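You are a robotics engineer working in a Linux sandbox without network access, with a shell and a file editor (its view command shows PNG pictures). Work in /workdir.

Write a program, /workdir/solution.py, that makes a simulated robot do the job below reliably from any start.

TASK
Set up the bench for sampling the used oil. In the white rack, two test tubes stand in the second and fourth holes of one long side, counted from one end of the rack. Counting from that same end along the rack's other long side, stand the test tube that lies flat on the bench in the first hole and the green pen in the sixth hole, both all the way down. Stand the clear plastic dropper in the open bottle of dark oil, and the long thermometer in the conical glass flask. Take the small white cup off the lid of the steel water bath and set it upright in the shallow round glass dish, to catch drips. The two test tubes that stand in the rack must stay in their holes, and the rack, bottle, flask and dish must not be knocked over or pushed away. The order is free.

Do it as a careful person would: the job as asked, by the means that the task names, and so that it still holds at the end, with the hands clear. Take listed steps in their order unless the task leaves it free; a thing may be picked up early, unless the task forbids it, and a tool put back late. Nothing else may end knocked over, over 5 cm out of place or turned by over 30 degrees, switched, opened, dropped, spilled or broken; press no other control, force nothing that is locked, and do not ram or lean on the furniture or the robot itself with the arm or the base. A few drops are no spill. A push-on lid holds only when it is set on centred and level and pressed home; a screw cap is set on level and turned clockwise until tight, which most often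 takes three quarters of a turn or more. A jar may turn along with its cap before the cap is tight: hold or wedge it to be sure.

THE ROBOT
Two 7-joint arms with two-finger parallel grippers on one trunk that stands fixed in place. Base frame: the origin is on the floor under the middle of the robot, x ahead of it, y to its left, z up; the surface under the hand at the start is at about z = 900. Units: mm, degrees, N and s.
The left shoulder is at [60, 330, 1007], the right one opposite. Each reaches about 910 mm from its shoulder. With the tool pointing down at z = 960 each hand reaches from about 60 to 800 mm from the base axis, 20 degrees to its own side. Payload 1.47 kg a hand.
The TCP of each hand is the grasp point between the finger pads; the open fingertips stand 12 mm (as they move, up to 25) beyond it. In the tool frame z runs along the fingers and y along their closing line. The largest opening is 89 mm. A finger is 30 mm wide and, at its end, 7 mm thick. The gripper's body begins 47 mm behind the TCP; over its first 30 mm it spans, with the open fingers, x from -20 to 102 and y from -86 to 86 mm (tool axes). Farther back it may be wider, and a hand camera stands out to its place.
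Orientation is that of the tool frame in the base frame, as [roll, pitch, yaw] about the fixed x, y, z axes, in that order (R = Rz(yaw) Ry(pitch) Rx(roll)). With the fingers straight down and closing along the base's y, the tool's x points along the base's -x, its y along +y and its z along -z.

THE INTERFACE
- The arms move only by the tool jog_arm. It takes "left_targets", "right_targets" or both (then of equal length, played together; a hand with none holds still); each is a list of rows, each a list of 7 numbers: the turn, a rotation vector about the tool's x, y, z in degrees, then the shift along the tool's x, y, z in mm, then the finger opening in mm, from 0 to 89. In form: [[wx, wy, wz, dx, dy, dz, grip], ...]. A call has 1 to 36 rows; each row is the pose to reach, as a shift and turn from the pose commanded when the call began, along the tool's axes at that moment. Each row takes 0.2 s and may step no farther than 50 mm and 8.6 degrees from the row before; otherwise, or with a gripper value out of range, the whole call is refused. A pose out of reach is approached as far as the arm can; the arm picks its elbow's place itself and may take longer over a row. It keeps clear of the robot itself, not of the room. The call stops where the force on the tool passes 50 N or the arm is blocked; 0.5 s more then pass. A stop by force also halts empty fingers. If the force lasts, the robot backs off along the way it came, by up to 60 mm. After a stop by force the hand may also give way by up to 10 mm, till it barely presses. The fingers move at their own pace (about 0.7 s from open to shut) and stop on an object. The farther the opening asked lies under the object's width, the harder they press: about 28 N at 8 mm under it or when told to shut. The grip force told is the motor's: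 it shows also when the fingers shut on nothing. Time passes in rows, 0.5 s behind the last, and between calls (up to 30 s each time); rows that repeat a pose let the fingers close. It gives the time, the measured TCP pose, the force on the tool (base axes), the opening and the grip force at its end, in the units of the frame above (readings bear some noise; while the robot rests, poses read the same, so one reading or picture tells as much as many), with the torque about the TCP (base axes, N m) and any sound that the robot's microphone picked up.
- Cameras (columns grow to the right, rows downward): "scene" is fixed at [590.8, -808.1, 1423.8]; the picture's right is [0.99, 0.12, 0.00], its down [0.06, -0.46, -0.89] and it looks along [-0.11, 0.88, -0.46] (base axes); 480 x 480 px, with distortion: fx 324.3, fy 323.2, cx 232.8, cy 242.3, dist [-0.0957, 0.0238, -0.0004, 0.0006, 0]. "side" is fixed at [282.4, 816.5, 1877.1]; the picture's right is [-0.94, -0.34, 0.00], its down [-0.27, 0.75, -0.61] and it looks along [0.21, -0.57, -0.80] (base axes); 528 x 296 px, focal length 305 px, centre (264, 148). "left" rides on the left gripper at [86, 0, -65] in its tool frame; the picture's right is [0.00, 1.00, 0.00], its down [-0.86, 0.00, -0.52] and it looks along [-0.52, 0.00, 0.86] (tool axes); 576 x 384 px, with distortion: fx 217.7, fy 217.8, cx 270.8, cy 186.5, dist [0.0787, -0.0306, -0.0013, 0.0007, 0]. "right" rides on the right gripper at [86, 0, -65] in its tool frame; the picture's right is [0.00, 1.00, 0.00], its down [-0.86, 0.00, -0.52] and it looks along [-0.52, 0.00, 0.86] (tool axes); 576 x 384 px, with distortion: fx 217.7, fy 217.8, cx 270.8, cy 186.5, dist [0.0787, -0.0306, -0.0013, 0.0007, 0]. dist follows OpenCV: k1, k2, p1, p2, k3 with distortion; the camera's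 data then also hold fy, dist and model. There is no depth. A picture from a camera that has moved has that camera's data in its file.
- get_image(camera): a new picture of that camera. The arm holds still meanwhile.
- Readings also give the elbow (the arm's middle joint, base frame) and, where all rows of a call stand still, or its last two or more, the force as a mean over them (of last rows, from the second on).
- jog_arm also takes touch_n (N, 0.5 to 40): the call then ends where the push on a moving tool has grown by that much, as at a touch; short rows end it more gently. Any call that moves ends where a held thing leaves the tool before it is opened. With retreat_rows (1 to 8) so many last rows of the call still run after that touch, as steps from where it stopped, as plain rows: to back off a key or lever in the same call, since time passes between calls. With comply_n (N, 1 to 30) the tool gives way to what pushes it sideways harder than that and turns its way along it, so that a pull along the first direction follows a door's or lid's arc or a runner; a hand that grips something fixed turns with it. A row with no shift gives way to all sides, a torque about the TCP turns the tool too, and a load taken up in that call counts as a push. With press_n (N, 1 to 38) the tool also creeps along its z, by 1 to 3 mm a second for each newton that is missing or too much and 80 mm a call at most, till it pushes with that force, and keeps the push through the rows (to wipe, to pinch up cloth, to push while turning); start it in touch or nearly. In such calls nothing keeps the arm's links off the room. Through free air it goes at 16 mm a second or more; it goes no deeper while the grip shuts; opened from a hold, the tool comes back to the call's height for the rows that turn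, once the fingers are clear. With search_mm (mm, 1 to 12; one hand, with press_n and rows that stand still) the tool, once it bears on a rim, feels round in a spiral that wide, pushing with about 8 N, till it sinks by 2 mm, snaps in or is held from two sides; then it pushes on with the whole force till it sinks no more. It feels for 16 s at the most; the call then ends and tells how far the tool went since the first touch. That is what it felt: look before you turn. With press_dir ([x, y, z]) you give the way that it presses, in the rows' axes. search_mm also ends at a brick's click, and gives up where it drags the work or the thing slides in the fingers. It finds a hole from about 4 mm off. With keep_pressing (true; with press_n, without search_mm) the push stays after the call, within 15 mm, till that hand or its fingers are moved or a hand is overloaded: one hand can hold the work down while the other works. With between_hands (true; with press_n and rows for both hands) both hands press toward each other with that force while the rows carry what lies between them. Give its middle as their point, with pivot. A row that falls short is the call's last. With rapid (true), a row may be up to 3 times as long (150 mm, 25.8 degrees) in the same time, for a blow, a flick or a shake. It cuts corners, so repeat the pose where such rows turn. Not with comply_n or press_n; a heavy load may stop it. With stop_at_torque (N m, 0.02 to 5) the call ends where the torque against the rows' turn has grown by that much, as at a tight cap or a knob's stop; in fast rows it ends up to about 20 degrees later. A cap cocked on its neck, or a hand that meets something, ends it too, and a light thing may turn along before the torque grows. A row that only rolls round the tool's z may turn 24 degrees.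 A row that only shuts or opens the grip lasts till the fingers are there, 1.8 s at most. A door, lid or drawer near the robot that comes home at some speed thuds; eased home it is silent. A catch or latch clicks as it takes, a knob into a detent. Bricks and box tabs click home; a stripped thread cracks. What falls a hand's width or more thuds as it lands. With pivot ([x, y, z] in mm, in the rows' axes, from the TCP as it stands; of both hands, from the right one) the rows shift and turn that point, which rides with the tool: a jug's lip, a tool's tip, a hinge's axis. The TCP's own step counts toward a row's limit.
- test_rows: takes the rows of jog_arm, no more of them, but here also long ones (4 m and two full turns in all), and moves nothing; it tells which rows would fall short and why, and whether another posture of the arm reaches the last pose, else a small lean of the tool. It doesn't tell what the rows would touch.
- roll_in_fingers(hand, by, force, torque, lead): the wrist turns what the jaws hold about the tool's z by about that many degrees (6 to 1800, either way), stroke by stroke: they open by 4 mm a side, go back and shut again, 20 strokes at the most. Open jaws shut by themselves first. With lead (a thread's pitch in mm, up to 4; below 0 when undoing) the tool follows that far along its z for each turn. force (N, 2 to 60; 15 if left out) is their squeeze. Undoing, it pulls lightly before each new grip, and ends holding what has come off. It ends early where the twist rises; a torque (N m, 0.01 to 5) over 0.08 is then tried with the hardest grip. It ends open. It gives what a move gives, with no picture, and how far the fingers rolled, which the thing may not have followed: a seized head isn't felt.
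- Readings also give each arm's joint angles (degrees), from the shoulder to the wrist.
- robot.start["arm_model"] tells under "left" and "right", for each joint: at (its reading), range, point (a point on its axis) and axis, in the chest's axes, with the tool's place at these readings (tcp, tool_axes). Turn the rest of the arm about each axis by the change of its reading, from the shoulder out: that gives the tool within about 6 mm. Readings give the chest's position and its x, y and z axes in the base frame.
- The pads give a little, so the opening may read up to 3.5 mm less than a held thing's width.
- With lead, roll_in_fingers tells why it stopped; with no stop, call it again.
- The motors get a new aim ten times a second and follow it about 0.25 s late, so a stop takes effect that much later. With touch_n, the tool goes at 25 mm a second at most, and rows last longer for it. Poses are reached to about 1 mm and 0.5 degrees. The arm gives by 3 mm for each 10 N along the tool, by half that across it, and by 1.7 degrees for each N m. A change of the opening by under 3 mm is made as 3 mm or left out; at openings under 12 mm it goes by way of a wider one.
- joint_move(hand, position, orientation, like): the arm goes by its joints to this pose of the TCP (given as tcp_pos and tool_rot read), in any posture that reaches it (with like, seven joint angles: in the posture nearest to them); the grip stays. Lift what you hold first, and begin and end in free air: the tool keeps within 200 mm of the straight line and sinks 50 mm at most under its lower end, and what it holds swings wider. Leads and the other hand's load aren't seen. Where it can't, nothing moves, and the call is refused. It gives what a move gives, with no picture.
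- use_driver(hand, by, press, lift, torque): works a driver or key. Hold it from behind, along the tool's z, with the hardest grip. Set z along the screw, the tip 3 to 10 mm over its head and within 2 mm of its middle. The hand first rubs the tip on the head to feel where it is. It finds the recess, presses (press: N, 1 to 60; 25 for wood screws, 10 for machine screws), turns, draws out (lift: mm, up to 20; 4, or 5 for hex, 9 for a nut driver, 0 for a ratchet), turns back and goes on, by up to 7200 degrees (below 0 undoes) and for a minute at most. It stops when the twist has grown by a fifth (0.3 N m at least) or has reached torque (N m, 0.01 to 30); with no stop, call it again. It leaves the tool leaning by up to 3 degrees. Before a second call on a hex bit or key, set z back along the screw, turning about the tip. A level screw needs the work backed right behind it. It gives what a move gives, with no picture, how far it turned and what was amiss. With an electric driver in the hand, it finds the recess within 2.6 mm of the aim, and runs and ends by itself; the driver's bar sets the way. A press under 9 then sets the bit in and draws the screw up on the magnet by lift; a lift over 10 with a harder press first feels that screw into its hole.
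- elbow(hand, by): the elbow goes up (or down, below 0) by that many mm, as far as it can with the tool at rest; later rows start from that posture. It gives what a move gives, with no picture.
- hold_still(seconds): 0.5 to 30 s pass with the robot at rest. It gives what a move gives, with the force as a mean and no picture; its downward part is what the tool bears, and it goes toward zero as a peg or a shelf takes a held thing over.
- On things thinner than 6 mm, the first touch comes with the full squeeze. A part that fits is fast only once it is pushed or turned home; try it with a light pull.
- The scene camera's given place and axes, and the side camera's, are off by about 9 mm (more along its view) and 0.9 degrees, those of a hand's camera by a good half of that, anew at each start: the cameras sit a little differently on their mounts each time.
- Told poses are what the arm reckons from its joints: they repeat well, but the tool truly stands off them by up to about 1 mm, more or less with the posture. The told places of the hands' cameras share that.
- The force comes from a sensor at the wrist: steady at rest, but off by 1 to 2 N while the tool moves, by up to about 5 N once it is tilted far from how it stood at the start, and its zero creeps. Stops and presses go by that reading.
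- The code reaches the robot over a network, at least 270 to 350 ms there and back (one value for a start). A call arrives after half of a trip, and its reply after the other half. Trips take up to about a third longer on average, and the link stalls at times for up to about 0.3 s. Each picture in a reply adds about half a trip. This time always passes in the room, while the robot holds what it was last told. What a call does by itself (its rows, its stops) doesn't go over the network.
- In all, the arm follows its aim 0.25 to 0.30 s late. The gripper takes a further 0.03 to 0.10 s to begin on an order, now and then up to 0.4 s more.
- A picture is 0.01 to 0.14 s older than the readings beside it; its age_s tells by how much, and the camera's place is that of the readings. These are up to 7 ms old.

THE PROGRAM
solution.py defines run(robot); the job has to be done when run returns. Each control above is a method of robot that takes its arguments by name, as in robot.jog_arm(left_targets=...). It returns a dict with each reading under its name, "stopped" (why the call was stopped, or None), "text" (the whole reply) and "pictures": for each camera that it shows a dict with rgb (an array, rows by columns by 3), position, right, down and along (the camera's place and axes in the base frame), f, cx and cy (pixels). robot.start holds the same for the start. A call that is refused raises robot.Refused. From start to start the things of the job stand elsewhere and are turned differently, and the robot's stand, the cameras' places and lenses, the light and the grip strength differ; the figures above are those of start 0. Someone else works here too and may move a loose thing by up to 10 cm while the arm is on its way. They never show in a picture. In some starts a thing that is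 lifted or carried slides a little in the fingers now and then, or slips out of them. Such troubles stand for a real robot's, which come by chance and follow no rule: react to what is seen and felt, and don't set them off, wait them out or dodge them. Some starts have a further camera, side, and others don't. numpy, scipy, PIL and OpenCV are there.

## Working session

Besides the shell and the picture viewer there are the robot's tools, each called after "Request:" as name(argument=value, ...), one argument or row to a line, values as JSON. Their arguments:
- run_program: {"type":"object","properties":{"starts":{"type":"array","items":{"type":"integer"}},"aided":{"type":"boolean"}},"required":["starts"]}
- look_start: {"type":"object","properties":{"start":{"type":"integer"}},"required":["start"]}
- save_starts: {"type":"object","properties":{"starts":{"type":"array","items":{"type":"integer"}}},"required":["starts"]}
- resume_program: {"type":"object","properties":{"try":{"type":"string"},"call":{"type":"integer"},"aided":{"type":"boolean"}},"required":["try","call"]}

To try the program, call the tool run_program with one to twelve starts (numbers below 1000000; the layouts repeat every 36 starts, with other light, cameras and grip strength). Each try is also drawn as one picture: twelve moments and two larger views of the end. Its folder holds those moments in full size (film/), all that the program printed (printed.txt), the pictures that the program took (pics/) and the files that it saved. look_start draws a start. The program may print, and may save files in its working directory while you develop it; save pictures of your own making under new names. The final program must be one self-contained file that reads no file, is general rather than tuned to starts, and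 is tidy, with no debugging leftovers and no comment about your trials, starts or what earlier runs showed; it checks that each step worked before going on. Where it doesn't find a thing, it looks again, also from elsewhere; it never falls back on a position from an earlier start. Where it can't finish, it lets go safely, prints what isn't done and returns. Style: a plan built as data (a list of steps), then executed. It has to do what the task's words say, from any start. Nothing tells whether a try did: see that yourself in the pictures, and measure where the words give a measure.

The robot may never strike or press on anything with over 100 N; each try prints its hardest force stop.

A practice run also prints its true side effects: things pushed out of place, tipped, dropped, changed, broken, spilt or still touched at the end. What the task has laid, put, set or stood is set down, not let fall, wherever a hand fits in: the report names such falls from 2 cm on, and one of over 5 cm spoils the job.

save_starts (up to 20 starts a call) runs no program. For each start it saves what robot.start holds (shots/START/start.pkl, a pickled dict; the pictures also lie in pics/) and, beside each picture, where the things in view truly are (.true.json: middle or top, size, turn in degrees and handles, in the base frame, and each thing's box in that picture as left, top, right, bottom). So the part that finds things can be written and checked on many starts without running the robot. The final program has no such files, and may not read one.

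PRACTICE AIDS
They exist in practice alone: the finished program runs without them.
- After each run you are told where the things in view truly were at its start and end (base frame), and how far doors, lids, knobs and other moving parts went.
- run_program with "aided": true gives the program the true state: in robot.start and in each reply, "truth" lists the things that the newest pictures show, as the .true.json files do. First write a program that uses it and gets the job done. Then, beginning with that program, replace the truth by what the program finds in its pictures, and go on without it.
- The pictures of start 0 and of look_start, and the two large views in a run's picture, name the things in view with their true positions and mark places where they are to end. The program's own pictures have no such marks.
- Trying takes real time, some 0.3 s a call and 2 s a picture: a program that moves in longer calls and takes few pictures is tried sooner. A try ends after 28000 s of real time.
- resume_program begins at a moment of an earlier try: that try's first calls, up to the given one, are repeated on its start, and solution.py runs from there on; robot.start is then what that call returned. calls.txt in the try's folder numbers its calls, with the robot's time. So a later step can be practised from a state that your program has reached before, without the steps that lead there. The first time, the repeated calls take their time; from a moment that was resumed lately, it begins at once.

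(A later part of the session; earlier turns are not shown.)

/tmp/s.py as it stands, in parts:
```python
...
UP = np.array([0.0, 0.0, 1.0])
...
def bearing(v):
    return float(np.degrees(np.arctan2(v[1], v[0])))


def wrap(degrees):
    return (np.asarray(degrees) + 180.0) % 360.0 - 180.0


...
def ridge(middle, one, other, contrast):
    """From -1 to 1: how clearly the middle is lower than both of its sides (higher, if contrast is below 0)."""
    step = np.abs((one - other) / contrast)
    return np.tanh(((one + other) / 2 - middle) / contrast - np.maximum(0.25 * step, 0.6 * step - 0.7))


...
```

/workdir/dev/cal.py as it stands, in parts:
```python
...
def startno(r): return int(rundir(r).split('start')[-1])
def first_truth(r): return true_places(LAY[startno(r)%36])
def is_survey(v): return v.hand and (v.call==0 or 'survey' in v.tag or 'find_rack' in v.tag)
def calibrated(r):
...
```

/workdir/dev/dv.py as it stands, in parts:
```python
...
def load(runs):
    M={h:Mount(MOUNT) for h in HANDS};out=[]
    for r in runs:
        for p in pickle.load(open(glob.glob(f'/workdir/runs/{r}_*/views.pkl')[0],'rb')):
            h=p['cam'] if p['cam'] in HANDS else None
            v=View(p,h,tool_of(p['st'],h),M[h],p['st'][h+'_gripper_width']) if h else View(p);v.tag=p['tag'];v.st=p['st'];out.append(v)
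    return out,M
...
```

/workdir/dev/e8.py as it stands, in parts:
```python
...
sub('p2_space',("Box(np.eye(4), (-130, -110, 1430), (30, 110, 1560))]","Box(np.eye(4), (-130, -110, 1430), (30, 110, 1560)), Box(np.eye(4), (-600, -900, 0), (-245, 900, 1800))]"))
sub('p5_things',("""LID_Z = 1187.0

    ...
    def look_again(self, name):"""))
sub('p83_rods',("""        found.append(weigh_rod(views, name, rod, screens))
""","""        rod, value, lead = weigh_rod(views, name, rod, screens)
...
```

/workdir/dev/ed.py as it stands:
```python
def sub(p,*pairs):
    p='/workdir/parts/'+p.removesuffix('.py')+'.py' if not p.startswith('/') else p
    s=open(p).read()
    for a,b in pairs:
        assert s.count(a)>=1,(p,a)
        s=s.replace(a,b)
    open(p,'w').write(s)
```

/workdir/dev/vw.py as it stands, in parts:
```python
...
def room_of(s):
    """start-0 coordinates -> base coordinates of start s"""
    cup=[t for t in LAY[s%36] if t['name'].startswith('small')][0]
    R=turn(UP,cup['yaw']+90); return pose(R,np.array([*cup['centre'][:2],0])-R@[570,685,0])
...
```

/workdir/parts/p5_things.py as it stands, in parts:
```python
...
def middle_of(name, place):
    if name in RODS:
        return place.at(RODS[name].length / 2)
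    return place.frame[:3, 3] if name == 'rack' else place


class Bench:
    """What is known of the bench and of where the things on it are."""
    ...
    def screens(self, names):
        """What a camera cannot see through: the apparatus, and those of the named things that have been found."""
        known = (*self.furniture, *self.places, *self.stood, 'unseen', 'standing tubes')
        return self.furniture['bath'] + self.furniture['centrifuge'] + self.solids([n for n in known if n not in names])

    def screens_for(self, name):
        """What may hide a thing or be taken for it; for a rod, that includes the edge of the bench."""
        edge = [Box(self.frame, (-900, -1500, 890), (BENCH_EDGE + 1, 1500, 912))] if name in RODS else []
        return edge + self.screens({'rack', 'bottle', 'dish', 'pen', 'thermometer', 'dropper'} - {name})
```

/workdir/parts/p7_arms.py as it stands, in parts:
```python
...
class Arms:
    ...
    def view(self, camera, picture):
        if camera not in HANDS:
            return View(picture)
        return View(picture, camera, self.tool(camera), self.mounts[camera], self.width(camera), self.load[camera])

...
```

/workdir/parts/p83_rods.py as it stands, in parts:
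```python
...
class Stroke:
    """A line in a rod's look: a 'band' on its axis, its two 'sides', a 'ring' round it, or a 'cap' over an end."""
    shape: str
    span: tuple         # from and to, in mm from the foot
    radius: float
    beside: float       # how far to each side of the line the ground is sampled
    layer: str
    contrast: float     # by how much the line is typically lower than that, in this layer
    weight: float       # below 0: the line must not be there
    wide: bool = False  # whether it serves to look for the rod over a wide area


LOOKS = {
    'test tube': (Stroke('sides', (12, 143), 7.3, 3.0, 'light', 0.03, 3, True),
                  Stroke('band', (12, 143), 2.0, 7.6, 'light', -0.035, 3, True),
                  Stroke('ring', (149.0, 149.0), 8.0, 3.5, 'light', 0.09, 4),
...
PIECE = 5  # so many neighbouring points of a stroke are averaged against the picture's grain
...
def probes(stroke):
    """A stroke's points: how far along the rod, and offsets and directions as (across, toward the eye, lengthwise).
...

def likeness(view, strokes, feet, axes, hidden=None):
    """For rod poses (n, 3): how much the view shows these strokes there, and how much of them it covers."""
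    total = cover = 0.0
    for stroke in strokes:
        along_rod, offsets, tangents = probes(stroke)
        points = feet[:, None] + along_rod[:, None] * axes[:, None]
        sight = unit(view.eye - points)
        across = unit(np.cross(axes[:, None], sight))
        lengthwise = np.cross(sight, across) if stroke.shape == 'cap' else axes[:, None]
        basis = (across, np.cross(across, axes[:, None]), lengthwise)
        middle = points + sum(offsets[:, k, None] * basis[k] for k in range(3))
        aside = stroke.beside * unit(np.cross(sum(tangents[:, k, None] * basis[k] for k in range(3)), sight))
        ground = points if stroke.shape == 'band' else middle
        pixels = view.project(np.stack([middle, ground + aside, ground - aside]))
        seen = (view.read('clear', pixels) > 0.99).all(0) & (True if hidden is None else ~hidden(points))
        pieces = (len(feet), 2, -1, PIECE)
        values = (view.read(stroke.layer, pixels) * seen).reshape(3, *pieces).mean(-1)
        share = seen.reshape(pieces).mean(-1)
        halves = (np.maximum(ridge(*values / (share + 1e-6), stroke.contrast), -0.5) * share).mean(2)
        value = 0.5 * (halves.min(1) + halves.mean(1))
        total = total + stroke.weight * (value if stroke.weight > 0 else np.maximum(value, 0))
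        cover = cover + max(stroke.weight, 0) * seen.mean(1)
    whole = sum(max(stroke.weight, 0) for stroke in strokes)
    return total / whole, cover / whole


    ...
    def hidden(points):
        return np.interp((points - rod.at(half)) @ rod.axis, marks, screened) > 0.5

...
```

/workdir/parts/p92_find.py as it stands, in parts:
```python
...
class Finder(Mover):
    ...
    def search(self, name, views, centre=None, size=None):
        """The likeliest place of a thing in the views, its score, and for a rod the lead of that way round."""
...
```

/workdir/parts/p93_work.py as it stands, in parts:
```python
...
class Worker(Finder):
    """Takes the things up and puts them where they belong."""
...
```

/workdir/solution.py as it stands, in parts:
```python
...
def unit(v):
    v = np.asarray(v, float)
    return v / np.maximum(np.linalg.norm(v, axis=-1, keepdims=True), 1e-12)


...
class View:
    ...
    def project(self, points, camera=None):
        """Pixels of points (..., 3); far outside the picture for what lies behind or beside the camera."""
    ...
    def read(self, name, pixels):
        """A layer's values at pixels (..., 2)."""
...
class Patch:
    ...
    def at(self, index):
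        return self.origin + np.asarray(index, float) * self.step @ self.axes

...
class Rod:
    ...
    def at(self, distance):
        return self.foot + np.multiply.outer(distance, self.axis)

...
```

```bash
cd /workdir/dev; for f in y3.py y4.py u12.py w3.py cal.py; do echo "#### $f"; cat $f; done; ls /tmp/*.pkl
```

```text
#### y3.py
# dataset of tube views
from cal import *
import re
R=[re.sub(r'.*runs/0*(\d+)_start(\d+).*',r'\1.\2',f) for f in sorted(glob.glob('/workdir/runs/*/mounts.pkl'))]
R=[r for r in R if int(r.split('.')[0])>=10 and not r.startswith(('20.','19.'))]
name='test tube';D=[]
for r in R:
    try: vs,M=calibrated(r)
    except Exception as e: print(r,e);continue
    T=first_truth(r);B=Bench(room_of(startno(r)));B.places.update({k:T[k] for k in T if k not in(name,'cup')})
    rod=T[name];pts=rod.at(np.linspace(0,150,9));scr=B.screens_for(name)
    for i,v in enumerate(vs):
        if not v.hand: continue
        if v.load is not None: break
        t=true_places(v.truth or []).get(name)
        if t is not None and np.linalg.norm(t.foot-rod.foot)>4: break
        w=v.worth(pts,4.).mean()*(v.sees(pts)&~v.screened(pts,scr)).mean()**2
        if w<.45: continue
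        f=fit_lying(v,name,rod,scr)
        s=np.linspace(25,135,40);P=rod.at(s);sight=unit(v.eye-P);ac=unit(np.cross(rod.axis,sight));o=np.arange(-16,16.1,.5)
        pix=v.project(P[:,None]+o[:,None]*ac[:,None]);ok=(v.read('clear',pix)>.99).all(1)
        if ok.sum()<20: continue
        prof=v.read('light',pix)[ok].mean(0)
        D.append(dict(r=r,i=i,score=f[1]/max(f[2],.01),grain=float(v.grain(pts[4])),prof=prof,w=w,steep=float(abs(sight[20]@rod.axis)),lay=startno(r)%36))
pickle.dump(D,open('/tmp/tubes.pkl','wb'));print(len(D))
#### y4.py
import pickle,numpy as np,cv2
D=pickle.load(open('/tmp/tubes.pkl','rb'))
s=np.array([d['score'] for d in D]);print(np.percentile(s,[1,5,10,25,50,75]))
by={}
for d in D: by.setdefault(d['r'],[]).append(d['score'])
print(sorted((round(float(np.mean(sorted(v)[-3:])),2),k,int(k.split('.')[1])%36) for k,v in by.items())[:14])
cols=[]
for lo,hi in ((0,.8),(.8,1.3),(1.3,1.7),(1.7,3)):
    E=sorted([d for d in D if lo<=d['grain']<hi],key=lambda d:d['score'])[:110]
    im=np.zeros((110*8,65*5+110,3),np.uint8)
    for k,d in enumerate(E):
        p=d['prof'];x=np.linspace(0,1,65);p=p-(p[:6].mean()*(1-x)+p[-6:].mean()*x)
        im[k*8:k*8+8,:325]=np.clip(128+p*1300,0,255).astype(np.uint8).repeat(5)[None,:,None]
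        cv2.putText(im,'%s %d %.2f'%(d['r'],d['i'],d['score']),(327,k*8+7),0,.3,(255,255,255))
    cols.append(im)
cv2.imwrite('a.png',np.hstack(cols))
#### u12.py
from cal import *
import lib
r,name,upto=sys.argv[1],sys.argv[2],int(sys.argv[3])
vs,M=calibrated(r);T=first_truth(r);B=Bench(room_of(startno(r)));B.places.update({k:T[k] for k in T if k!=name and k!='cup'})
w=Worker.__new__(Worker);w.bench=B;sv=[v for v in vs[:upto+1] if v.hand]
F=[];_w=lib.weigh_rod
def wr(*a): F.append(_w(*a));return F[-1]
lib.weigh_rod=wr
rod,sc,ld=w.search(name,sv);L=RODS[name].length
for f in F: print(B.local(f[0].foot).round(),B.local(f[0].at(L)).round(),'%.2f %.2f'%f[1:])
print('true',B.local(T[name].foot).round(),B.local(T[name].at(L)).round(),_w(sv,name,T[name],B.screens_for(name))[1:])
ims=[]
for v in sorted(sv,key=lambda v:-v.worth(rod.at(L/2),4.)*v.sees(rod.at(L/2)))[:4]:
    im=np.ascontiguousarray(v.rgb[...,::-1]).copy()
    for p in v.project(rod.at(np.array([-10,L+10.]))): cv2.circle(im,(int(p[0]),int(p[1])),3,(0,0,255),1)
    cv2.putText(im,'%d %.2f'%(vs.index(v),fit_lying(v,name,rod,B.screens_for(name),True)[1]),(3,14),0,.5,(0,0,255));ims.append(im)
cv2.imwrite('a.png',grid(ims,2))
#### w3.py
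# thermometer look: regression over logged runs
from cal import *
import lib
name='thermometer'
OLD=LOOKS[name]
NEW=(Stroke('band', (110, 268), 1.5, 10.0, 'green', -0.014, 3, True),
     Stroke('sides', (25, 268), 4.5, 3.0, 'light', 0.06, 2, True),
     Stroke('band', (4, 14), 1.0, 8.0, 'green', 0.15, 2),
     Stroke('band', (275, 284), 3.0, 11.0, 'warm', -0.35, 3))
def err(x,b):
    d=middle_of(name,x)-middle_of(name,b);return '%4.0f,%4.1f,%4.0f'%(d@b.axis,d@np.cross(UP,b.axis),wrap(bearing(x.axis)-bearing(b.axis)))
for r in eval(sys.argv[1]):
    vs,M=calibrated(r);T=first_truth(r);B=Bench(room_of(startno(r)));B.places.update({k:T[k] for k in ('rack','bottle','flask','dish','pen')})
    w=Worker.__new__(Worker);w.bench=B;n=next(i for i,v in enumerate(vs) if v.hand and not is_survey(v));sv=[v for v in vs[:n] if v.hand];out=r
    for look in (NEW,) if len(sys.argv)>2 else (OLD,NEW):
        LOOKS[name]=look
        F=[];_w=lib.weigh_rod
        def wr(*a): F.append(_w(*a));return F[-1]
        lib.weigh_rod=wr;rod,sc,ld=w.search(name,sv);lib.weigh_rod=_w
        wrong=max([f[1] for f in F if np.linalg.norm(middle_of(name,f[0])-middle_of(name,T[name]))>25],default=0)
        out+=' | %s s%.2f l%.2f w%.2f'%(err(rod,T[name]),sc,ld,wrong)
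        hv=[v for v in vs if 'come_over' in v.tag][-2:]
        for v in hv:
            t=true_places(v.truth or []).get(name)
            if t is not None:
                f=fit_lying(v,name,t,B.screens_for(name));out+=' h %s %.2f'%(err(f[0],t)[:9],f[1]/max(f[2],.01))
    if r=='16.450':
        t=lying(name,[763,-314],-29)
        for idx,c in (((53,54),[834,-238,900]),((53,54),[650,-178,900]),(range(55,67),None)):
            rod,sc,ld=w.search(name,[vs[i] for i in idx],c and np.array(c,float),c and 600);print('   dropped',err(rod,t),sc,ld)
    print(out,flush=True)
#### cal.py
from lg import *
def startno(r): return int(rundir(r).split('start')[-1])
def first_truth(r): return true_places(LAY[startno(r)%36])
def is_survey(v): return v.hand and (v.call==0 or 'survey' in v.tag or 'find_rack' in v.tag)
def calibrated(r):
    vs,M=mkviews(r);P=first_truth(r);f=rundir(r)+'/mounts.pkl'
    if os.path.exists(f):
        for h,c in pickle.load(open(f,'rb')).items(): M[h].change=c
        return vs,M
    for v in vs[:4]:
        if v.hand and v.call==0: fit_mount_to_fingers(v)
    for v in vs: v.layers={}
    w=Worker.__new__(Worker);w.rack_visit=0;fr=P['rack'].frame
    for v in vs:
        if is_survey(v) and v.worth(fr[:3,3],2.8)>.6: w.sight_rack(v,fr)
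    refit_mounts([M[h] for h in HANDS])
    for v in vs: v.layers={}
    pickle.dump({h:M[h].change for h in HANDS},open(f,'wb'))
    return vs,M
R10=[f'10.{s}' for s in range(200,208)];R9=['8','9.100','9.115','9.130','9.159']
R11=['11.300','11.301','11.302','11.305'];R12=['12.385','12.386','12.392','12.362','12.381','12.387']
R13=['13.428','13.423','13.411','13.412','13.401','13.404']
R16=[f'16.{s}' for s in (432,439,450,454,455,435,436,438)]
/tmp/tubes.pkl
```

```bash
cd /workdir/dev; sed -n '/^def ridge/,/^def ring_map/p' ../solution.py; cat lg.py | head -70; cat lib.py | head -20; python y4.py; cat > z1.py <<'E'
# rectified strips of the tube, worst views
from cal import *
D=pickle.load(open('/tmp/tubes.pkl','rb'))
runs=eval(sys.argv[1]);name='test tube';rows=[]
for r in runs:
    vs,M=calibrated(r);T=first_truth(r);rod=T[name];row=[]
    for d in sorted([d for d in D if d['r']==r],key=lambda d:d['grain'])[:4]:
        v=vs[d['i']];s=np.arange(-25,175,.5);P=rod.at(s);sight=unit(v.eye-P);ac=unit(np.cross(rod.axis,sight));o=np.arange(-25,25.1,.5)
        L=v.read('light',v.project(P[None]+o[:,None,None]*ac[None]));L=L-np.median(L,axis=0)[None]*0-np.median(L)
        im=np.clip(128+L*800,0,255).astype(np.uint8)[...,None].repeat(3,2).copy()
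        cv2.putText(im,'%s %d s%.2f g%.1f'%(r,d['i'],d['score'],d['grain']),(2,11),0,.4,(0,0,255));row.append(im)
    while len(row)<4: row.append(0*row[0])
    rows.append(np.hstack(row))
cv2.imwrite('a.png',np.vstack(rows))
E
python z1.py "['24.498','12.385','10.207','13.423','12.387','10.200','10.201','16.432']"
```

```text
def ridge(middle, one, other, contrast):
    """From -1 to 1: how clearly the middle is lower than both of its sides (higher, if contrast is below 0)."""
    step = np.abs((one - other) / contrast)
    return np.tanh(((one + other) / 2 - middle) / contrast - np.maximum(0.25 * step, 0.6 * step - 0.7))


def ring_map(patch, view, ring, screens=()):
from truthy import *
def rundir(r):
    a,_,b=str(r).partition('.');return sorted(glob.glob(f'/workdir/runs/{int(a):03d}_start{b or "*"}'))[0]
def calls(r): return pickle.load(open(rundir(r)+'/calls.pkl','rb'))
def logs(r): return pickle.load(open(rundir(r)+'/views.pkl','rb'))
def mkviews(r,M=None):
    M=M or {h:Mount(MOUNT) for h in HANDS};out=[]
    for l in logs(r):
        v=View(l['picture'],l['hand'],l['tool'],M.get(l['hand']),l['opening'],l['load']);v.tag=l['tag'];v.truth=l['truth'];v.call=l['call'];out.append(v)
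    return out,M
def sheet(vs,idx,cols=3,k=1,out='a.png'):
    ims=[]
    for i in idx:
        im=big(vs[i],k);cv2.putText(im,f"{i} {vs[i].hand} {vs[i].tag[-30:]}",(3,14),0,.45,(0,0,255));ims.append(im)
    cv2.imwrite(out,grid(ims,cols))
def inhand(r):
    """pose of the things near a hand, in its tool frame, call by call"""
    for i,(n,k,rd,T,dt) in enumerate(calls(r)):
        if 'time' not in rd or not T or n=='get_image': continue
        for h in HANDS:
            if rd[h+'_finger_force']<5: continue
            I=np.linalg.inv(tool_of(rd,h))
            for t in T:
                nm=NAMES.get(t['name'],t['name'])
                if nm in RODS:
                    rod=true_rod(nm,t).moved(I);s=-(rod.foot-[0,0,20])@rod.axis
                    if np.linalg.norm(rod.at(np.clip(s,0,RODS[nm].length))-[0,0,20])<25: yield i+1,n,h,nm,rod,rd
                elif nm=='cup' and np.linalg.norm(apply(I,t['centre']))<50: yield i+1,n,h,nm,Rod(apply(I,t['centre']),np.array([0,0,t['tilt']])),rd
if __name__=='__main__':
    if sys.argv[1]=='hand':
        for i,n,h,nm,rod,rd in inhand(sys.argv[2]): print(i,n[:3],h[0],nm[:4],rod.foot.round(),round(np.degrees(np.arctan2(rod.axis[2],rod.axis[0]))) if nm!='cup' else rod.axis[2],rd[h+'_gripper_width'],rd[h+'_finger_force'])
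    if sys.argv[1]=='list':
        print([(i,l['hand'],l['tag'].split()[-2:]) for i,l in enumerate(logs(sys.argv[2]))])
    if sys.argv[1]=='show': sheet(mkviews(sys.argv[2])[0],eval(sys.argv[3]),int(sys.argv[4]),float(sys.argv[5]))
import glob,os,sys,pickle,json,time
for _f in sorted(glob.glob('/workdir/parts/p*.py')):
    exec(compile(open(_f).read(),_f,'exec'))
np.set_printoptions(precision=2,suppress=True,linewidth=200)
def note(*a): pass
[-0.01858725  0.15053398  0.23616055  0.36652278  0.51953524  0.65227653]
[(0.38, '12.385', 25), (0.42, '10.207', 27), (0.45, '13.423', 27), (0.47, '12.387', 27), (0.47, '24.498', 30), (0.51, '17.451', 19), (0.52, '10.202', 22), (0.52, '10.205', 25), (0.53, '10.206', 26), (0.53, '12.392', 32), (0.54, '13.411', 15), (0.54, '16.454', 22), (0.54, '18.462', 30), (0.55, '21.483', 15)]
```

View /workdir/dev/a.png

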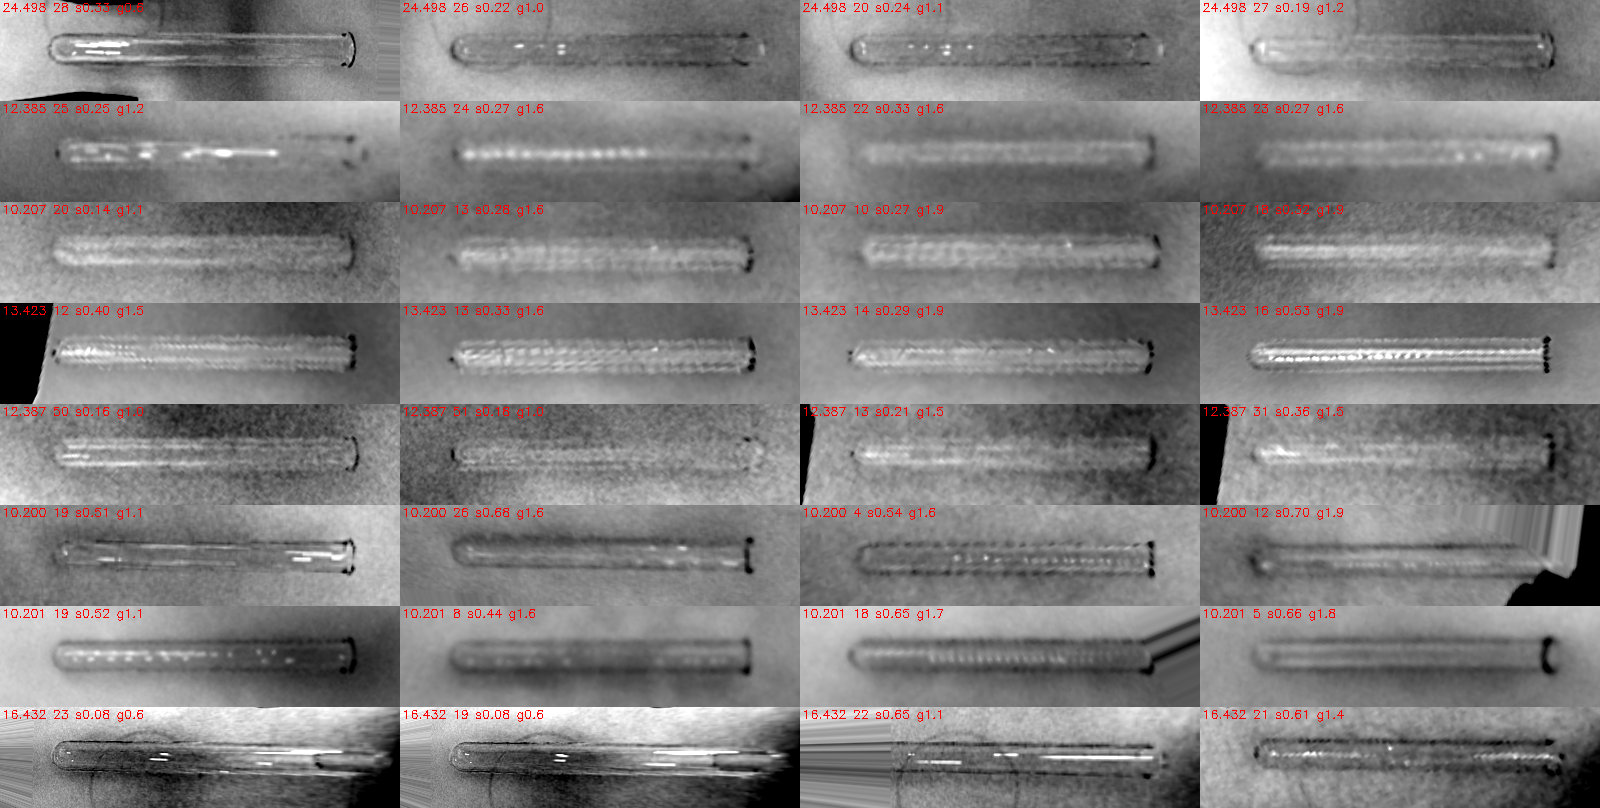

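```bash
cd /workdir/dev; python - <<'E'
import pickle,numpy as np
np.set_printoptions(precision=0,suppress=True,linewidth=220)
D=pickle.load(open('/tmp/tubes.pkl','rb'))
o=np.arange(-16,16.1,.5)
print('      ',o[32::2].astype(int))
for nm,f in (('low',lambda d:d['score']<.35),('mid',lambda d:.35<=d['score']<.5),('high',lambda d:d['score']>=.5)):
  for lo,hi in ((0,.9),(.9,1.4),(1.4,3)):
    P=np.array([d['prof'] for d in D if f(d) and lo<=d['grain']<hi]);P=(P+P[:,::-1])/2;P=P-P[:,[54]]
    print(nm,lo,len(P),(1000*np.median(P,0))[32::2], 'q25',(1000*np.percentile(P,25,0))[[32,36,42,46]])
E
cat > z2.py <<'E'
# tube search regression: python z2.py variant part nparts
from cal import *
import lib,re
R=[re.sub(r'.*runs/0*(\d+)_start(\d+).*',r'\1.\2',f) for f in sorted(glob.glob('/workdir/runs/*/mounts.pkl'))]
R=[r for r in R if int(r.split('.')[0])>=10 and not r.startswith(('20.','19.'))]
name='test tube';out={}
if len(sys.argv)>4: R=eval(sys.argv[4])
for r in R[int(sys.argv[2])::int(sys.argv[3])]:
    vs,M=calibrated(r);T=first_truth(r);B=Bench(room_of(startno(r)));B.places.update({k:T[k] for k in T if k not in(name,'cup')});B.unseen=[]
    w=Worker.__new__(Worker);w.bench=B;n=next(i for i,v in enumerate(vs) if v.hand and not is_survey(v));sv=[v for v in vs[:n] if v.hand]
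    F=[];_w=lib.weigh_rod
    def wr(*a): F.append(_w(*a));return F[-1]
    t0=time.process_time();lib.weigh_rod=wr;rod,sc,ld=w.search(name,sv);lib.weigh_rod=_w;dt=time.process_time()-t0
    t=T[name];d=middle_of(name,rod)-middle_of(name,t)
    far=lambda f: abs((middle_of(name,f[0])-middle_of(name,t))@np.cross(UP,t.axis))>10 or np.linalg.norm(middle_of(name,f[0])-middle_of(name,t))>90
    wrong=max([f[1] for f in F if far(f)],default=0)
    out[r]=dict(along=d@t.axis,aside=d@np.cross(UP,t.axis),ang=float(wrap(bearing(rod.axis)-bearing(t.axis))),sc=sc,ld=ld,wrong=wrong,rank=next((k for k,f in enumerate(F) if not far(f)),9),dt=dt)
pickle.dump(out,open(f'/tmp/z2_{sys.argv[1]}_{sys.argv[2]}.pkl','wb'))
E
cat > z3.py <<'E'
import pickle,glob,sys,numpy as np
V={v:{k:x for f in glob.glob(f'/tmp/z2_{v}_*.pkl') for k,x in pickle.load(open(f,'rb')).items()} for v in sys.argv[1:]}
ks=sorted(V[sys.argv[1]],key=lambda k:min(V[v][k]['sc']-V[v][k]['wrong']-(abs(V[v][k]['ang'])>20) for v in V if k in V[v]))
for k in ks[:22]: print('%-7s L%2d'%(k,int(k.split('.')[1])%36),*['| %(along)4.0f %(aside)5.1f %(ang)4.0f s%(sc).2f l%(ld).2f w%(wrong).2f r%(rank)d'%V[v][k] for v in V if k in V[v]])
for v,X in V.items():
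    a={q:np.array([x[q] for x in X.values()]) for q in ('along','aside','ang','sc','ld','wrong','dt')};ok=(abs(a['along'])<10)&(abs(a['aside'])<5)&(abs(a['ang'])<10)
    print(v,len(X),'ok',ok.sum(),'sure',(ok&(a['sc']>.36)&(a['ld']>.07)).sum(),'sure wrong',(~ok&(a['sc']>.36)&(a['ld']>.07)).sum(),'sc',np.percentile(a['sc'],[5,25,50]).round(2),'ld',np.percentile(a['ld'],[5,25,50]).round(2),'wrong',np.percentile(a['wrong'],[50,90,100]).round(2),'err',np.sqrt((a['along'][ok]**2).mean()).round(2),np.sqrt((a['aside'][ok]**2).mean()).round(2),'t',a['dt'].mean().round(1))
E
export OMP_NUM_THREADS=1 OPENBLAS_NUM_THREADS=1; (python z2.py old 0 2 & python z2.py old 1 2; wait); python z3.py old
```

```text
       [ 0  1  2  3  4  5  6  7  8  9 10 11 12 13 14 15 16]
low 0 14 [-6.  3.  8. 13. 16.  5.  1.  2.  6. -2. -5.  0.  5. 10. 16. 22. 22.] q25 [-15.  -0.  -0.  -7.]
low 0.9 21 [20. 21. 15.  9.  5.  8.  3.  3.  3.  0. -1.  0.  2.  4.  6.  8.  9.] q25 [-1. -1. -1. -2.]
low 1.4 86 [23. 22. 19. 18. 14.  9.  4.  2.  1.  0. -0.  0.  2.  4.  6.  7.  9.] q25 [  2.   1.  -7. -11.]
mid 0 19 [-15. -11.  -3.   1.   5.  -2.  -4.  -8.  -6.  -4.  -3.   0.   3.   6.   7.   6.   7.] q25 [-27. -23. -13. -28.]
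mid 0.9 9 [ 28.  28.  17.  -5. -16. -25. -24. -23. -19. -13.  -5.   0.   4.   8.  11.  16.  20.] q25 [ -3.   9. -32. -30.]
mid 1.4 84 [ 14.  18.  12.   8.   3.  -2.  -6. -10.  -9.  -7.  -3.   0.   3.   5.   8.  10.  12.] q25 [ -3.  -6. -22. -21.]
high 0 27 [ -5.  -2.   4.   3.  -4. -18. -35. -43. -31.  -9.  -3.   0.   3.   6.   9.  10.  10.] q25 [ -19.  -14.  -42. -104.]
high 0.9 63 [ -4.  -7.  -8.  -8. -18. -28. -37. -38. -30. -21.  -7.   0.   4.   8.  11.  14.  17.] q25 [-15. -16. -43. -56.]
high 1.4 190 [ 11.  10.   6.   1.  -9. -19. -25. -29. -25. -17.  -7.   0.   4.   8.  11.  13.  16.] q25 [ -6.  -8. -32. -48.]
24.498  L30 |  204 -484.8   21 s0.29 l0.09 w0.29 r0
12.387  L27 |    1  -2.3    2 s0.30 l0.04 w0.30 r0
18.464  L32 |    2   0.4    1 s0.26 l0.04 w0.26 r0
12.392  L32 |   -0  -2.6   -1 s0.26 l0.06 w0.25 r0
12.385  L25 |    2  -0.6    0 s0.32 l0.11 w0.25 r0
18.462  L30 |   -0   0.6    2 s0.29 l0.08 w0.20 r0
10.207  L27 |    3  -3.8    0 s0.30 l0.03 w0.21 r0
13.423  L27 |   -1   2.3    2 s0.38 l0.07 w0.28 r0
10.203  L23 |   -1   1.5    1 s0.44 l0.15 w0.34 r0
13.428  L32 |    1  -3.2    1 s0.39 l0.07 w0.29 r0
21.476  L 8 |    1  -1.6    1 s0.46 l0.15 w0.36 r0
13.412  L16 |   -4   7.1    0 s0.33 l0.03 w0.22 r0
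10.202  L22 |    1   1.2    0 s0.42 l0.09 w0.29 r0
17.441  L 9 |   -5  -3.5   -0 s0.35 l0.04 w0.21 r0
16.454  L22 |   -1  -0.4    0 s0.40 l0.13 w0.23 r0
21.478  L10 |   -0  -0.5   -0 s0.47 l0.11 w0.27 r0
10.206  L26 |    1   2.2   -0 s0.41 l0.14 w0.20 r0
17.451  L19 |    1  -0.3    0 s0.45 l0.18 w0.22 r0
17.442  L10 |   -4  -0.8   -0 s0.54 l0.12 w0.30 r0
11.305  L17 |   -2   2.5   -1 s0.35 l0.11 w0.10 r0
17.452  L20 |  -11   3.6   -1 s0.50 l0.07 w0.24 r0
10.205  L25 |    4   1.5    0 s0.42 l0.11 w0.15 r0
old 59 ok 55 sure 46 sure wrong 1 sc [0.29 0.42 0.51] ld [0.04 0.1  0.13] wrong [0.2  0.29 0.36] err 1.71 1.66 t 12.5
```

```bash
cd /workdir; cp -r parts dev/bak/ctx10_v2; cat dev/ed.py; cd dev; python - <<'E'
from ed import sub
sub('p83_rods',
("""    wide: bool = False  # whether it serves to look for the rod over a wide area

""","""    wide: bool = False  # whether it serves to look for the rod over a wide area
    shaded: tuple = ()  # strokes that may show in its stead where the bench is in shade

"""),
("""    'test tube': (Stroke('sides', (12, 143), 7.3, 3.0, 'light', 0.03, 3, True),
""","""    'test tube': (Stroke('sides', (12, 143), 7.3, 3.0, 'light', 0.03, 3, True,
                         (Stroke('band', (12, 143), 5.0, 10.5, 'light', -0.035, 3),)),
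"""),
("""def likeness(view, strokes, feet, axes, hidden=None):
    \"\"\"For rod poses (n, 3): how much the view shows these strokes there, and how much of them it covers.\"\"\"
    total = cover = 0.0
    for stroke in strokes:
        along_rod, offsets, tangents = probes(stroke)
        points = feet[:, None] + along_rod[:, None] * axes[:, None]
        sight = unit(view.eye - points)
        across = unit(np.cross(axes[:, None], sight))
        lengthwise = np.cross(sight, across) if stroke.shape == 'cap' else axes[:, None]
        basis = (across, np.cross(across, axes[:, None]), lengthwise)
        middle = points + sum(offsets[:, k, None] * basis[k] for k in range(3))
        aside = stroke.beside * unit(np.cross(sum(tangents[:, k, None] * basis[k] for k in range(3)), sight))
        ground = points if stroke.shape == 'band' else middle
        pixels = view.project(np.stack([middle, ground + aside, ground - aside]))
        seen = (view.read('clear', pixels) > 0.99).all(0) & (True if hidden is None else ~hidden(points))
        pieces = (len(feet), 2, -1, PIECE)
        values = (view.read(stroke.layer, pixels) * seen).reshape(3, *pieces).mean(-1)
        share = seen.reshape(pieces).mean(-1)
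        halves = (np.maximum(ridge(*values / (share + 1e-6), stroke.contrast), -0.5) * share).mean(2)
        value = 0.5 * (halves.min(1) + halves.mean(1))
        total = total + stroke.weight * (value if stroke.weight > 0 else np.maximum(value, 0))
        cover = cover + max(stroke.weight, 0) * seen.mean(1)
""","""def stroke_likeness(view, stroke, feet, axes, hidden):
    \"\"\"For rod poses (n, 3): how much the view shows this stroke there, and how much of it the view covers.\"\"\"
    along_rod, offsets, tangents = probes(stroke)
    points = feet[:, None] + along_rod[:, None] * axes[:, None]
    sight = unit(view.eye - points)
    across = unit(np.cross(axes[:, None], sight))
    lengthwise = np.cross(sight, across) if stroke.shape == 'cap' else axes[:, None]
    basis = (across, np.cross(across, axes[:, None]), lengthwise)
    middle = points + sum(offsets[:, k, None] * basis[k] for k in range(3))
    aside = stroke.beside * unit(np.cross(sum(tangents[:, k, None] * basis[k] for k in range(3)), sight))
    ground = points if stroke.shape == 'band' else middle
    pixels = view.project(np.stack([middle, ground + aside, ground - aside]))
    seen = (view.read('clear', pixels) > 0.99).all(0) & (True if hidden is None else ~hidden(points))
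    pieces = (len(feet), 2, -1, PIECE)
    values = (view.read(stroke.layer, pixels) * seen).reshape(3, *pieces).mean(-1)
    share = seen.reshape(pieces).mean(-1)
    halves = (np.maximum(ridge(*values / (share + 1e-6), stroke.contrast), -0.5) * share).mean(2)
    return 0.5 * (halves.min(1) + halves.mean(1)), seen.mean(1)


def likeness(view, strokes, feet, axes, hidden=None):
    \"\"\"For rod poses (n, 3): how much the view shows these strokes there, and how much of them it covers.\"\"\"
    total = cover = 0.0
    for stroke in strokes:
        value, seen = stroke_likeness(view, stroke, feet, axes, hidden)
        for other in stroke.shaded:
            value = np.maximum(value, stroke_likeness(view, other, feet, axes, hidden)[0])
        total = total + stroke.weight * (value if stroke.weight > 0 else np.maximum(value, 0))
        cover = cover + max(stroke.weight, 0) * seen
"""))
E
export OMP_NUM_THREADS=1 OPENBLAS_NUM_THREADS=1; (python z2.py a 0 2 & python z2.py a 1 2; wait); python z3.py old a
```

```text
def sub(p,*pairs):
    p='/workdir/parts/'+p.removesuffix('.py')+'.py' if not p.startswith('/') else p
    s=open(p).read()
    for a,b in pairs:
        assert s.count(a)>=1,(p,a)
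        s=s.replace(a,b)
    open(p,'w').write(s)
24.498  L30 |  204 -484.8   21 s0.29 l0.09 w0.29 r0 |  204 -483.6   23 s0.39 l0.14 w0.39 r0
12.387  L27 |    1  -2.3    2 s0.30 l0.04 w0.30 r0 |    1  -0.8    1 s0.48 l0.09 w0.30 r0
18.464  L32 |    2   0.4    1 s0.26 l0.04 w0.26 r0 |    1  -1.5   -1 s0.37 l0.07 w0.26 r0
12.392  L32 |   -0  -2.6   -1 s0.26 l0.06 w0.25 r0 |   -0  -1.4    0 s0.42 l0.10 w0.28 r0
10.203  L23 |   -1   1.5    1 s0.44 l0.15 w0.34 r0 |   -1   1.5    1 s0.44 l0.15 w0.42 r0
12.385  L25 |    2  -0.6    0 s0.32 l0.11 w0.25 r0 |    2  -0.1   -1 s0.39 l0.12 w0.26 r0
18.462  L30 |   -0   0.6    2 s0.29 l0.08 w0.20 r0 |   -0   0.8    1 s0.36 l0.13 w0.23 r0
10.207  L27 |    3  -3.8    0 s0.30 l0.03 w0.21 r0 |   -1  -2.8    1 s0.50 l0.08 w0.24 r0
13.423  L27 |   -1   2.3    2 s0.38 l0.07 w0.28 r0 |   -1  -3.2    1 s0.52 l0.11 w0.29 r0
21.476  L 8 |    1  -1.6    1 s0.46 l0.15 w0.36 r0 |    1  -1.6    1 s0.46 l0.15 w0.36 r0
13.428  L32 |    1  -3.2    1 s0.39 l0.07 w0.29 r0 |    1  -3.2    1 s0.41 l0.07 w0.29 r0
10.202  L22 |    1   1.2    0 s0.42 l0.09 w0.29 r0 |    1   1.2    0 s0.42 l0.09 w0.32 r0
13.412  L16 |   -4   7.1    0 s0.33 l0.03 w0.22 r0 |   -4   7.1    0 s0.33 l0.03 w0.22 r0
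16.454  L22 |   -1  -0.4    0 s0.40 l0.13 w0.23 r0 |   -1  -0.4    0 s0.34 l0.08 w0.23 r0
17.460  L28 |   -3  -0.3   -0 s0.50 l0.11 w0.18 r0 |   -3  -0.3   -0 s0.50 l0.11 w0.39 r0
17.441  L 9 |   -5  -3.5   -0 s0.35 l0.04 w0.21 r0 |   -5  -3.5   -0 s0.35 l0.04 w0.23 r0
17.451  L19 |    1  -0.3    0 s0.45 l0.18 w0.22 r0 |    1  -0.6    0 s0.44 l0.15 w0.29 r0
21.482  L14 |   -1  -1.0    0 s0.50 l0.14 w0.20 r0 |   -1  -1.0    0 s0.50 l0.14 w0.30 r0
21.475  L 7 |   -0   1.2    0 s0.46 l0.10 w0.10 r0 |   -0   1.2    0 s0.46 l0.10 w0.26 r0
21.478  L10 |   -0  -0.5   -0 s0.47 l0.11 w0.27 r0 |   -0  -0.5   -0 s0.47 l0.11 w0.27 r0
13.401  L 5 |   -3   6.9   -0 s0.50 l0.10 w0.05 r0 |   -3   6.9   -0 s0.50 l0.10 w0.29 r0
10.206  L26 |    1   2.2   -0 s0.41 l0.14 w0.20 r0 |    1   2.2   -0 s0.41 l0.14 w0.20 r0
old 59 ok 55 sure 46 sure wrong 1 sc [0.29 0.42 0.51] ld [0.04 0.1  0.13] wrong [0.2  0.29 0.36] err 1.71 1.66 t 12.5
a 59 ok 55 sure 49 sure wrong 2 sc [0.35 0.45 0.51] ld [0.07 0.1  0.13] wrong [0.24 0.32 0.42] err 1.68 1.61 t 12.9
```

```bash
cd /workdir/dev; grep -n "screens_for\|\.screens(" ../parts/*.py | cut -c1-170; python - <<'E'
from ed import sub
sub('p5_things',
("""        return edge + self.screens({'rack', 'bottle', 'dish', 'pen', 'thermometer', 'dropper'} - {name})""",
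"""        glass = {'flask'} if name == 'test tube' else set()
        return edge + self.screens({'rack', 'bottle', 'dish', 'pen', 'thermometer', 'dropper', *glass} - {name})"""))
sub('/workdir/dev/z2.py',("    out[r]=dict(","    out[r]=dict(F=[(f[0].foot,f[0].axis,f[1],f[2],far(f)) for f in F],"))
E
export OMP_NUM_THREADS=1 OPENBLAS_NUM_THREADS=1; (python z2.py b 0 2 & python z2.py b 1 2; wait); python z3.py old a b
```

```text
../parts/p5_things.py:172:    def screens_for(self, name):
../parts/p5_things.py:175:        return edge + self.screens({'rack', 'bottle', 'dish', 'pen', 'thermometer', 'dropper'} - {name})
../parts/p6_ways.py:234:    room = gap(np.c_[points, np.zeros(len(points))][:, None], bench.screens(()))
../parts/p6_ways.py:246:    yaw, solids, screens = bearing(bench.frame[:3, 0]), bench.solids(), bench.screens(())
../parts/p92_find.py:42:        points, screens = survey_points(self.bench), self.bench.screens(())
../parts/p92_find.py:114:        screens = bench.screens_for(name)
../parts/p92_find.py:195:        rod, screens = self.bench.places[name], self.bench.screens_for(name)
24.498  L30 |  204 -484.8   21 s0.29 l0.09 w0.29 r0 |  204 -483.6   23 s0.39 l0.14 w0.39 r0 |    1  -0.8   -2 s0.33 l0.08 w0.18 r0
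12.387  L27 |    1  -2.3    2 s0.30 l0.04 w0.30 r0 |    1  -0.8    1 s0.48 l0.09 w0.30 r0 |    1  -0.8    1 s0.48 l0.09 w0.30 r0
18.464  L32 |    2   0.4    1 s0.26 l0.04 w0.26 r0 |    1  -1.5   -1 s0.37 l0.07 w0.26 r0 |    1  -1.5   -1 s0.37 l0.07 w0.26 r0
12.392  L32 |   -0  -2.6   -1 s0.26 l0.06 w0.25 r0 |   -0  -1.4    0 s0.42 l0.10 w0.28 r0 |   -0  -1.4    0 s0.42 l0.10 w0.28 r0
10.203  L23 |   -1   1.5    1 s0.44 l0.15 w0.34 r0 |   -1   1.5    1 s0.44 l0.15 w0.42 r0 |   -1   1.5    1 s0.44 l0.15 w0.24 r0
12.385  L25 |    2  -0.6    0 s0.32 l0.11 w0.25 r0 |    2  -0.1   -1 s0.39 l0.12 w0.26 r0 |    2  -0.1   -1 s0.39 l0.12 w0.26 r0
18.462  L30 |   -0   0.6    2 s0.29 l0.08 w0.20 r0 |   -0   0.8    1 s0.36 l0.13 w0.23 r0 |   -0   0.8    1 s0.36 l0.13 w0.20 r0
10.207  L27 |    3  -3.8    0 s0.30 l0.03 w0.21 r0 |   -1  -2.8    1 s0.50 l0.08 w0.24 r0 |   -1  -2.8    1 s0.50 l0.08 w0.24 r0
13.423  L27 |   -1   2.3    2 s0.38 l0.07 w0.28 r0 |   -1  -3.2    1 s0.52 l0.11 w0.29 r0 |   -1  -3.2    1 s0.52 l0.11 w0.29 r0
21.476  L 8 |    1  -1.6    1 s0.46 l0.15 w0.36 r0 |    1  -1.6    1 s0.46 l0.15 w0.36 r0 |    1  -1.6    1 s0.46 l0.15 w0.36 r0
13.428  L32 |    1  -3.2    1 s0.39 l0.07 w0.29 r0 |    1  -3.2    1 s0.41 l0.07 w0.29 r0 |    1  -3.2    1 s0.41 l0.07 w0.29 r0
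10.202  L22 |    1   1.2    0 s0.42 l0.09 w0.29 r0 |    1   1.2    0 s0.42 l0.09 w0.32 r0 |    1   1.2    0 s0.42 l0.09 w0.15 r0
13.412  L16 |   -4   7.1    0 s0.33 l0.03 w0.22 r0 |   -4   7.1    0 s0.33 l0.03 w0.22 r0 |   -4   7.1    0 s0.33 l0.03 w0.22 r0
16.454  L22 |   -1  -0.4    0 s0.40 l0.13 w0.23 r0 |   -1  -0.4    0 s0.34 l0.08 w0.23 r0 |   -1  -0.4    0 s0.34 l0.08 w0.23 r0
17.460  L28 |   -3  -0.3   -0 s0.50 l0.11 w0.18 r0 |   -3  -0.3   -0 s0.50 l0.11 w0.39 r0 |   -3  -0.3   -0 s0.50 l0.11 w0.11 r0
17.441  L 9 |   -5  -3.5   -0 s0.35 l0.04 w0.21 r0 |   -5  -3.5   -0 s0.35 l0.04 w0.23 r0 |   -5  -3.5   -0 s0.35 l0.04 w0.23 r0
21.475  L 7 |   -0   1.2    0 s0.46 l0.10 w0.10 r0 |   -0   1.2    0 s0.46 l0.10 w0.26 r0 |   -0   1.2    0 s0.46 l0.10 w0.34 r0
17.451  L19 |    1  -0.3    0 s0.45 l0.18 w0.22 r0 |    1  -0.6    0 s0.44 l0.15 w0.29 r0 |    1  -0.6    0 s0.44 l0.15 w0.29 r0
21.482  L14 |   -1  -1.0    0 s0.50 l0.14 w0.20 r0 |   -1  -1.0    0 s0.50 l0.14 w0.30 r0 |   -1  -1.0    0 s0.50 l0.14 w0.30 r0
21.478  L10 |   -0  -0.5   -0 s0.47 l0.11 w0.27 r0 |   -0  -0.5   -0 s0.47 l0.11 w0.27 r0 |   -0  -0.5   -0 s0.47 l0.11 w0.18 r0
13.401  L 5 |   -3   6.9   -0 s0.50 l0.10 w0.05 r0 |   -3   6.9   -0 s0.50 l0.10 w0.29 r0 |   -3   6.9   -0 s0.50 l0.10 w0.29 r0
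10.206  L26 |    1   2.2   -0 s0.41 l0.14 w0.20 r0 |    1   2.2   -0 s0.41 l0.14 w0.20 r0 |    1   2.2   -0 s0.41 l0.14 w0.20 r0
old 59 ok 55 sure 46 sure wrong 1 sc [0.29 0.42 0.51] ld [0.04 0.1  0.13] wrong [0.2  0.29 0.36] err 1.71 1.66 t 12.5
a 59 ok 55 sure 49 sure wrong 2 sc [0.35 0.45 0.51] ld [0.07 0.1  0.13] wrong [0.24 0.32 0.42] err 1.68 1.61 t 12.9
b 59 ok 56 sure 49 sure wrong 1 sc [0.35 0.45 0.51] ld [0.07 0.1  0.13] wrong [0.23 0.3  0.36] err 1.64 1.66 t 13.0
```

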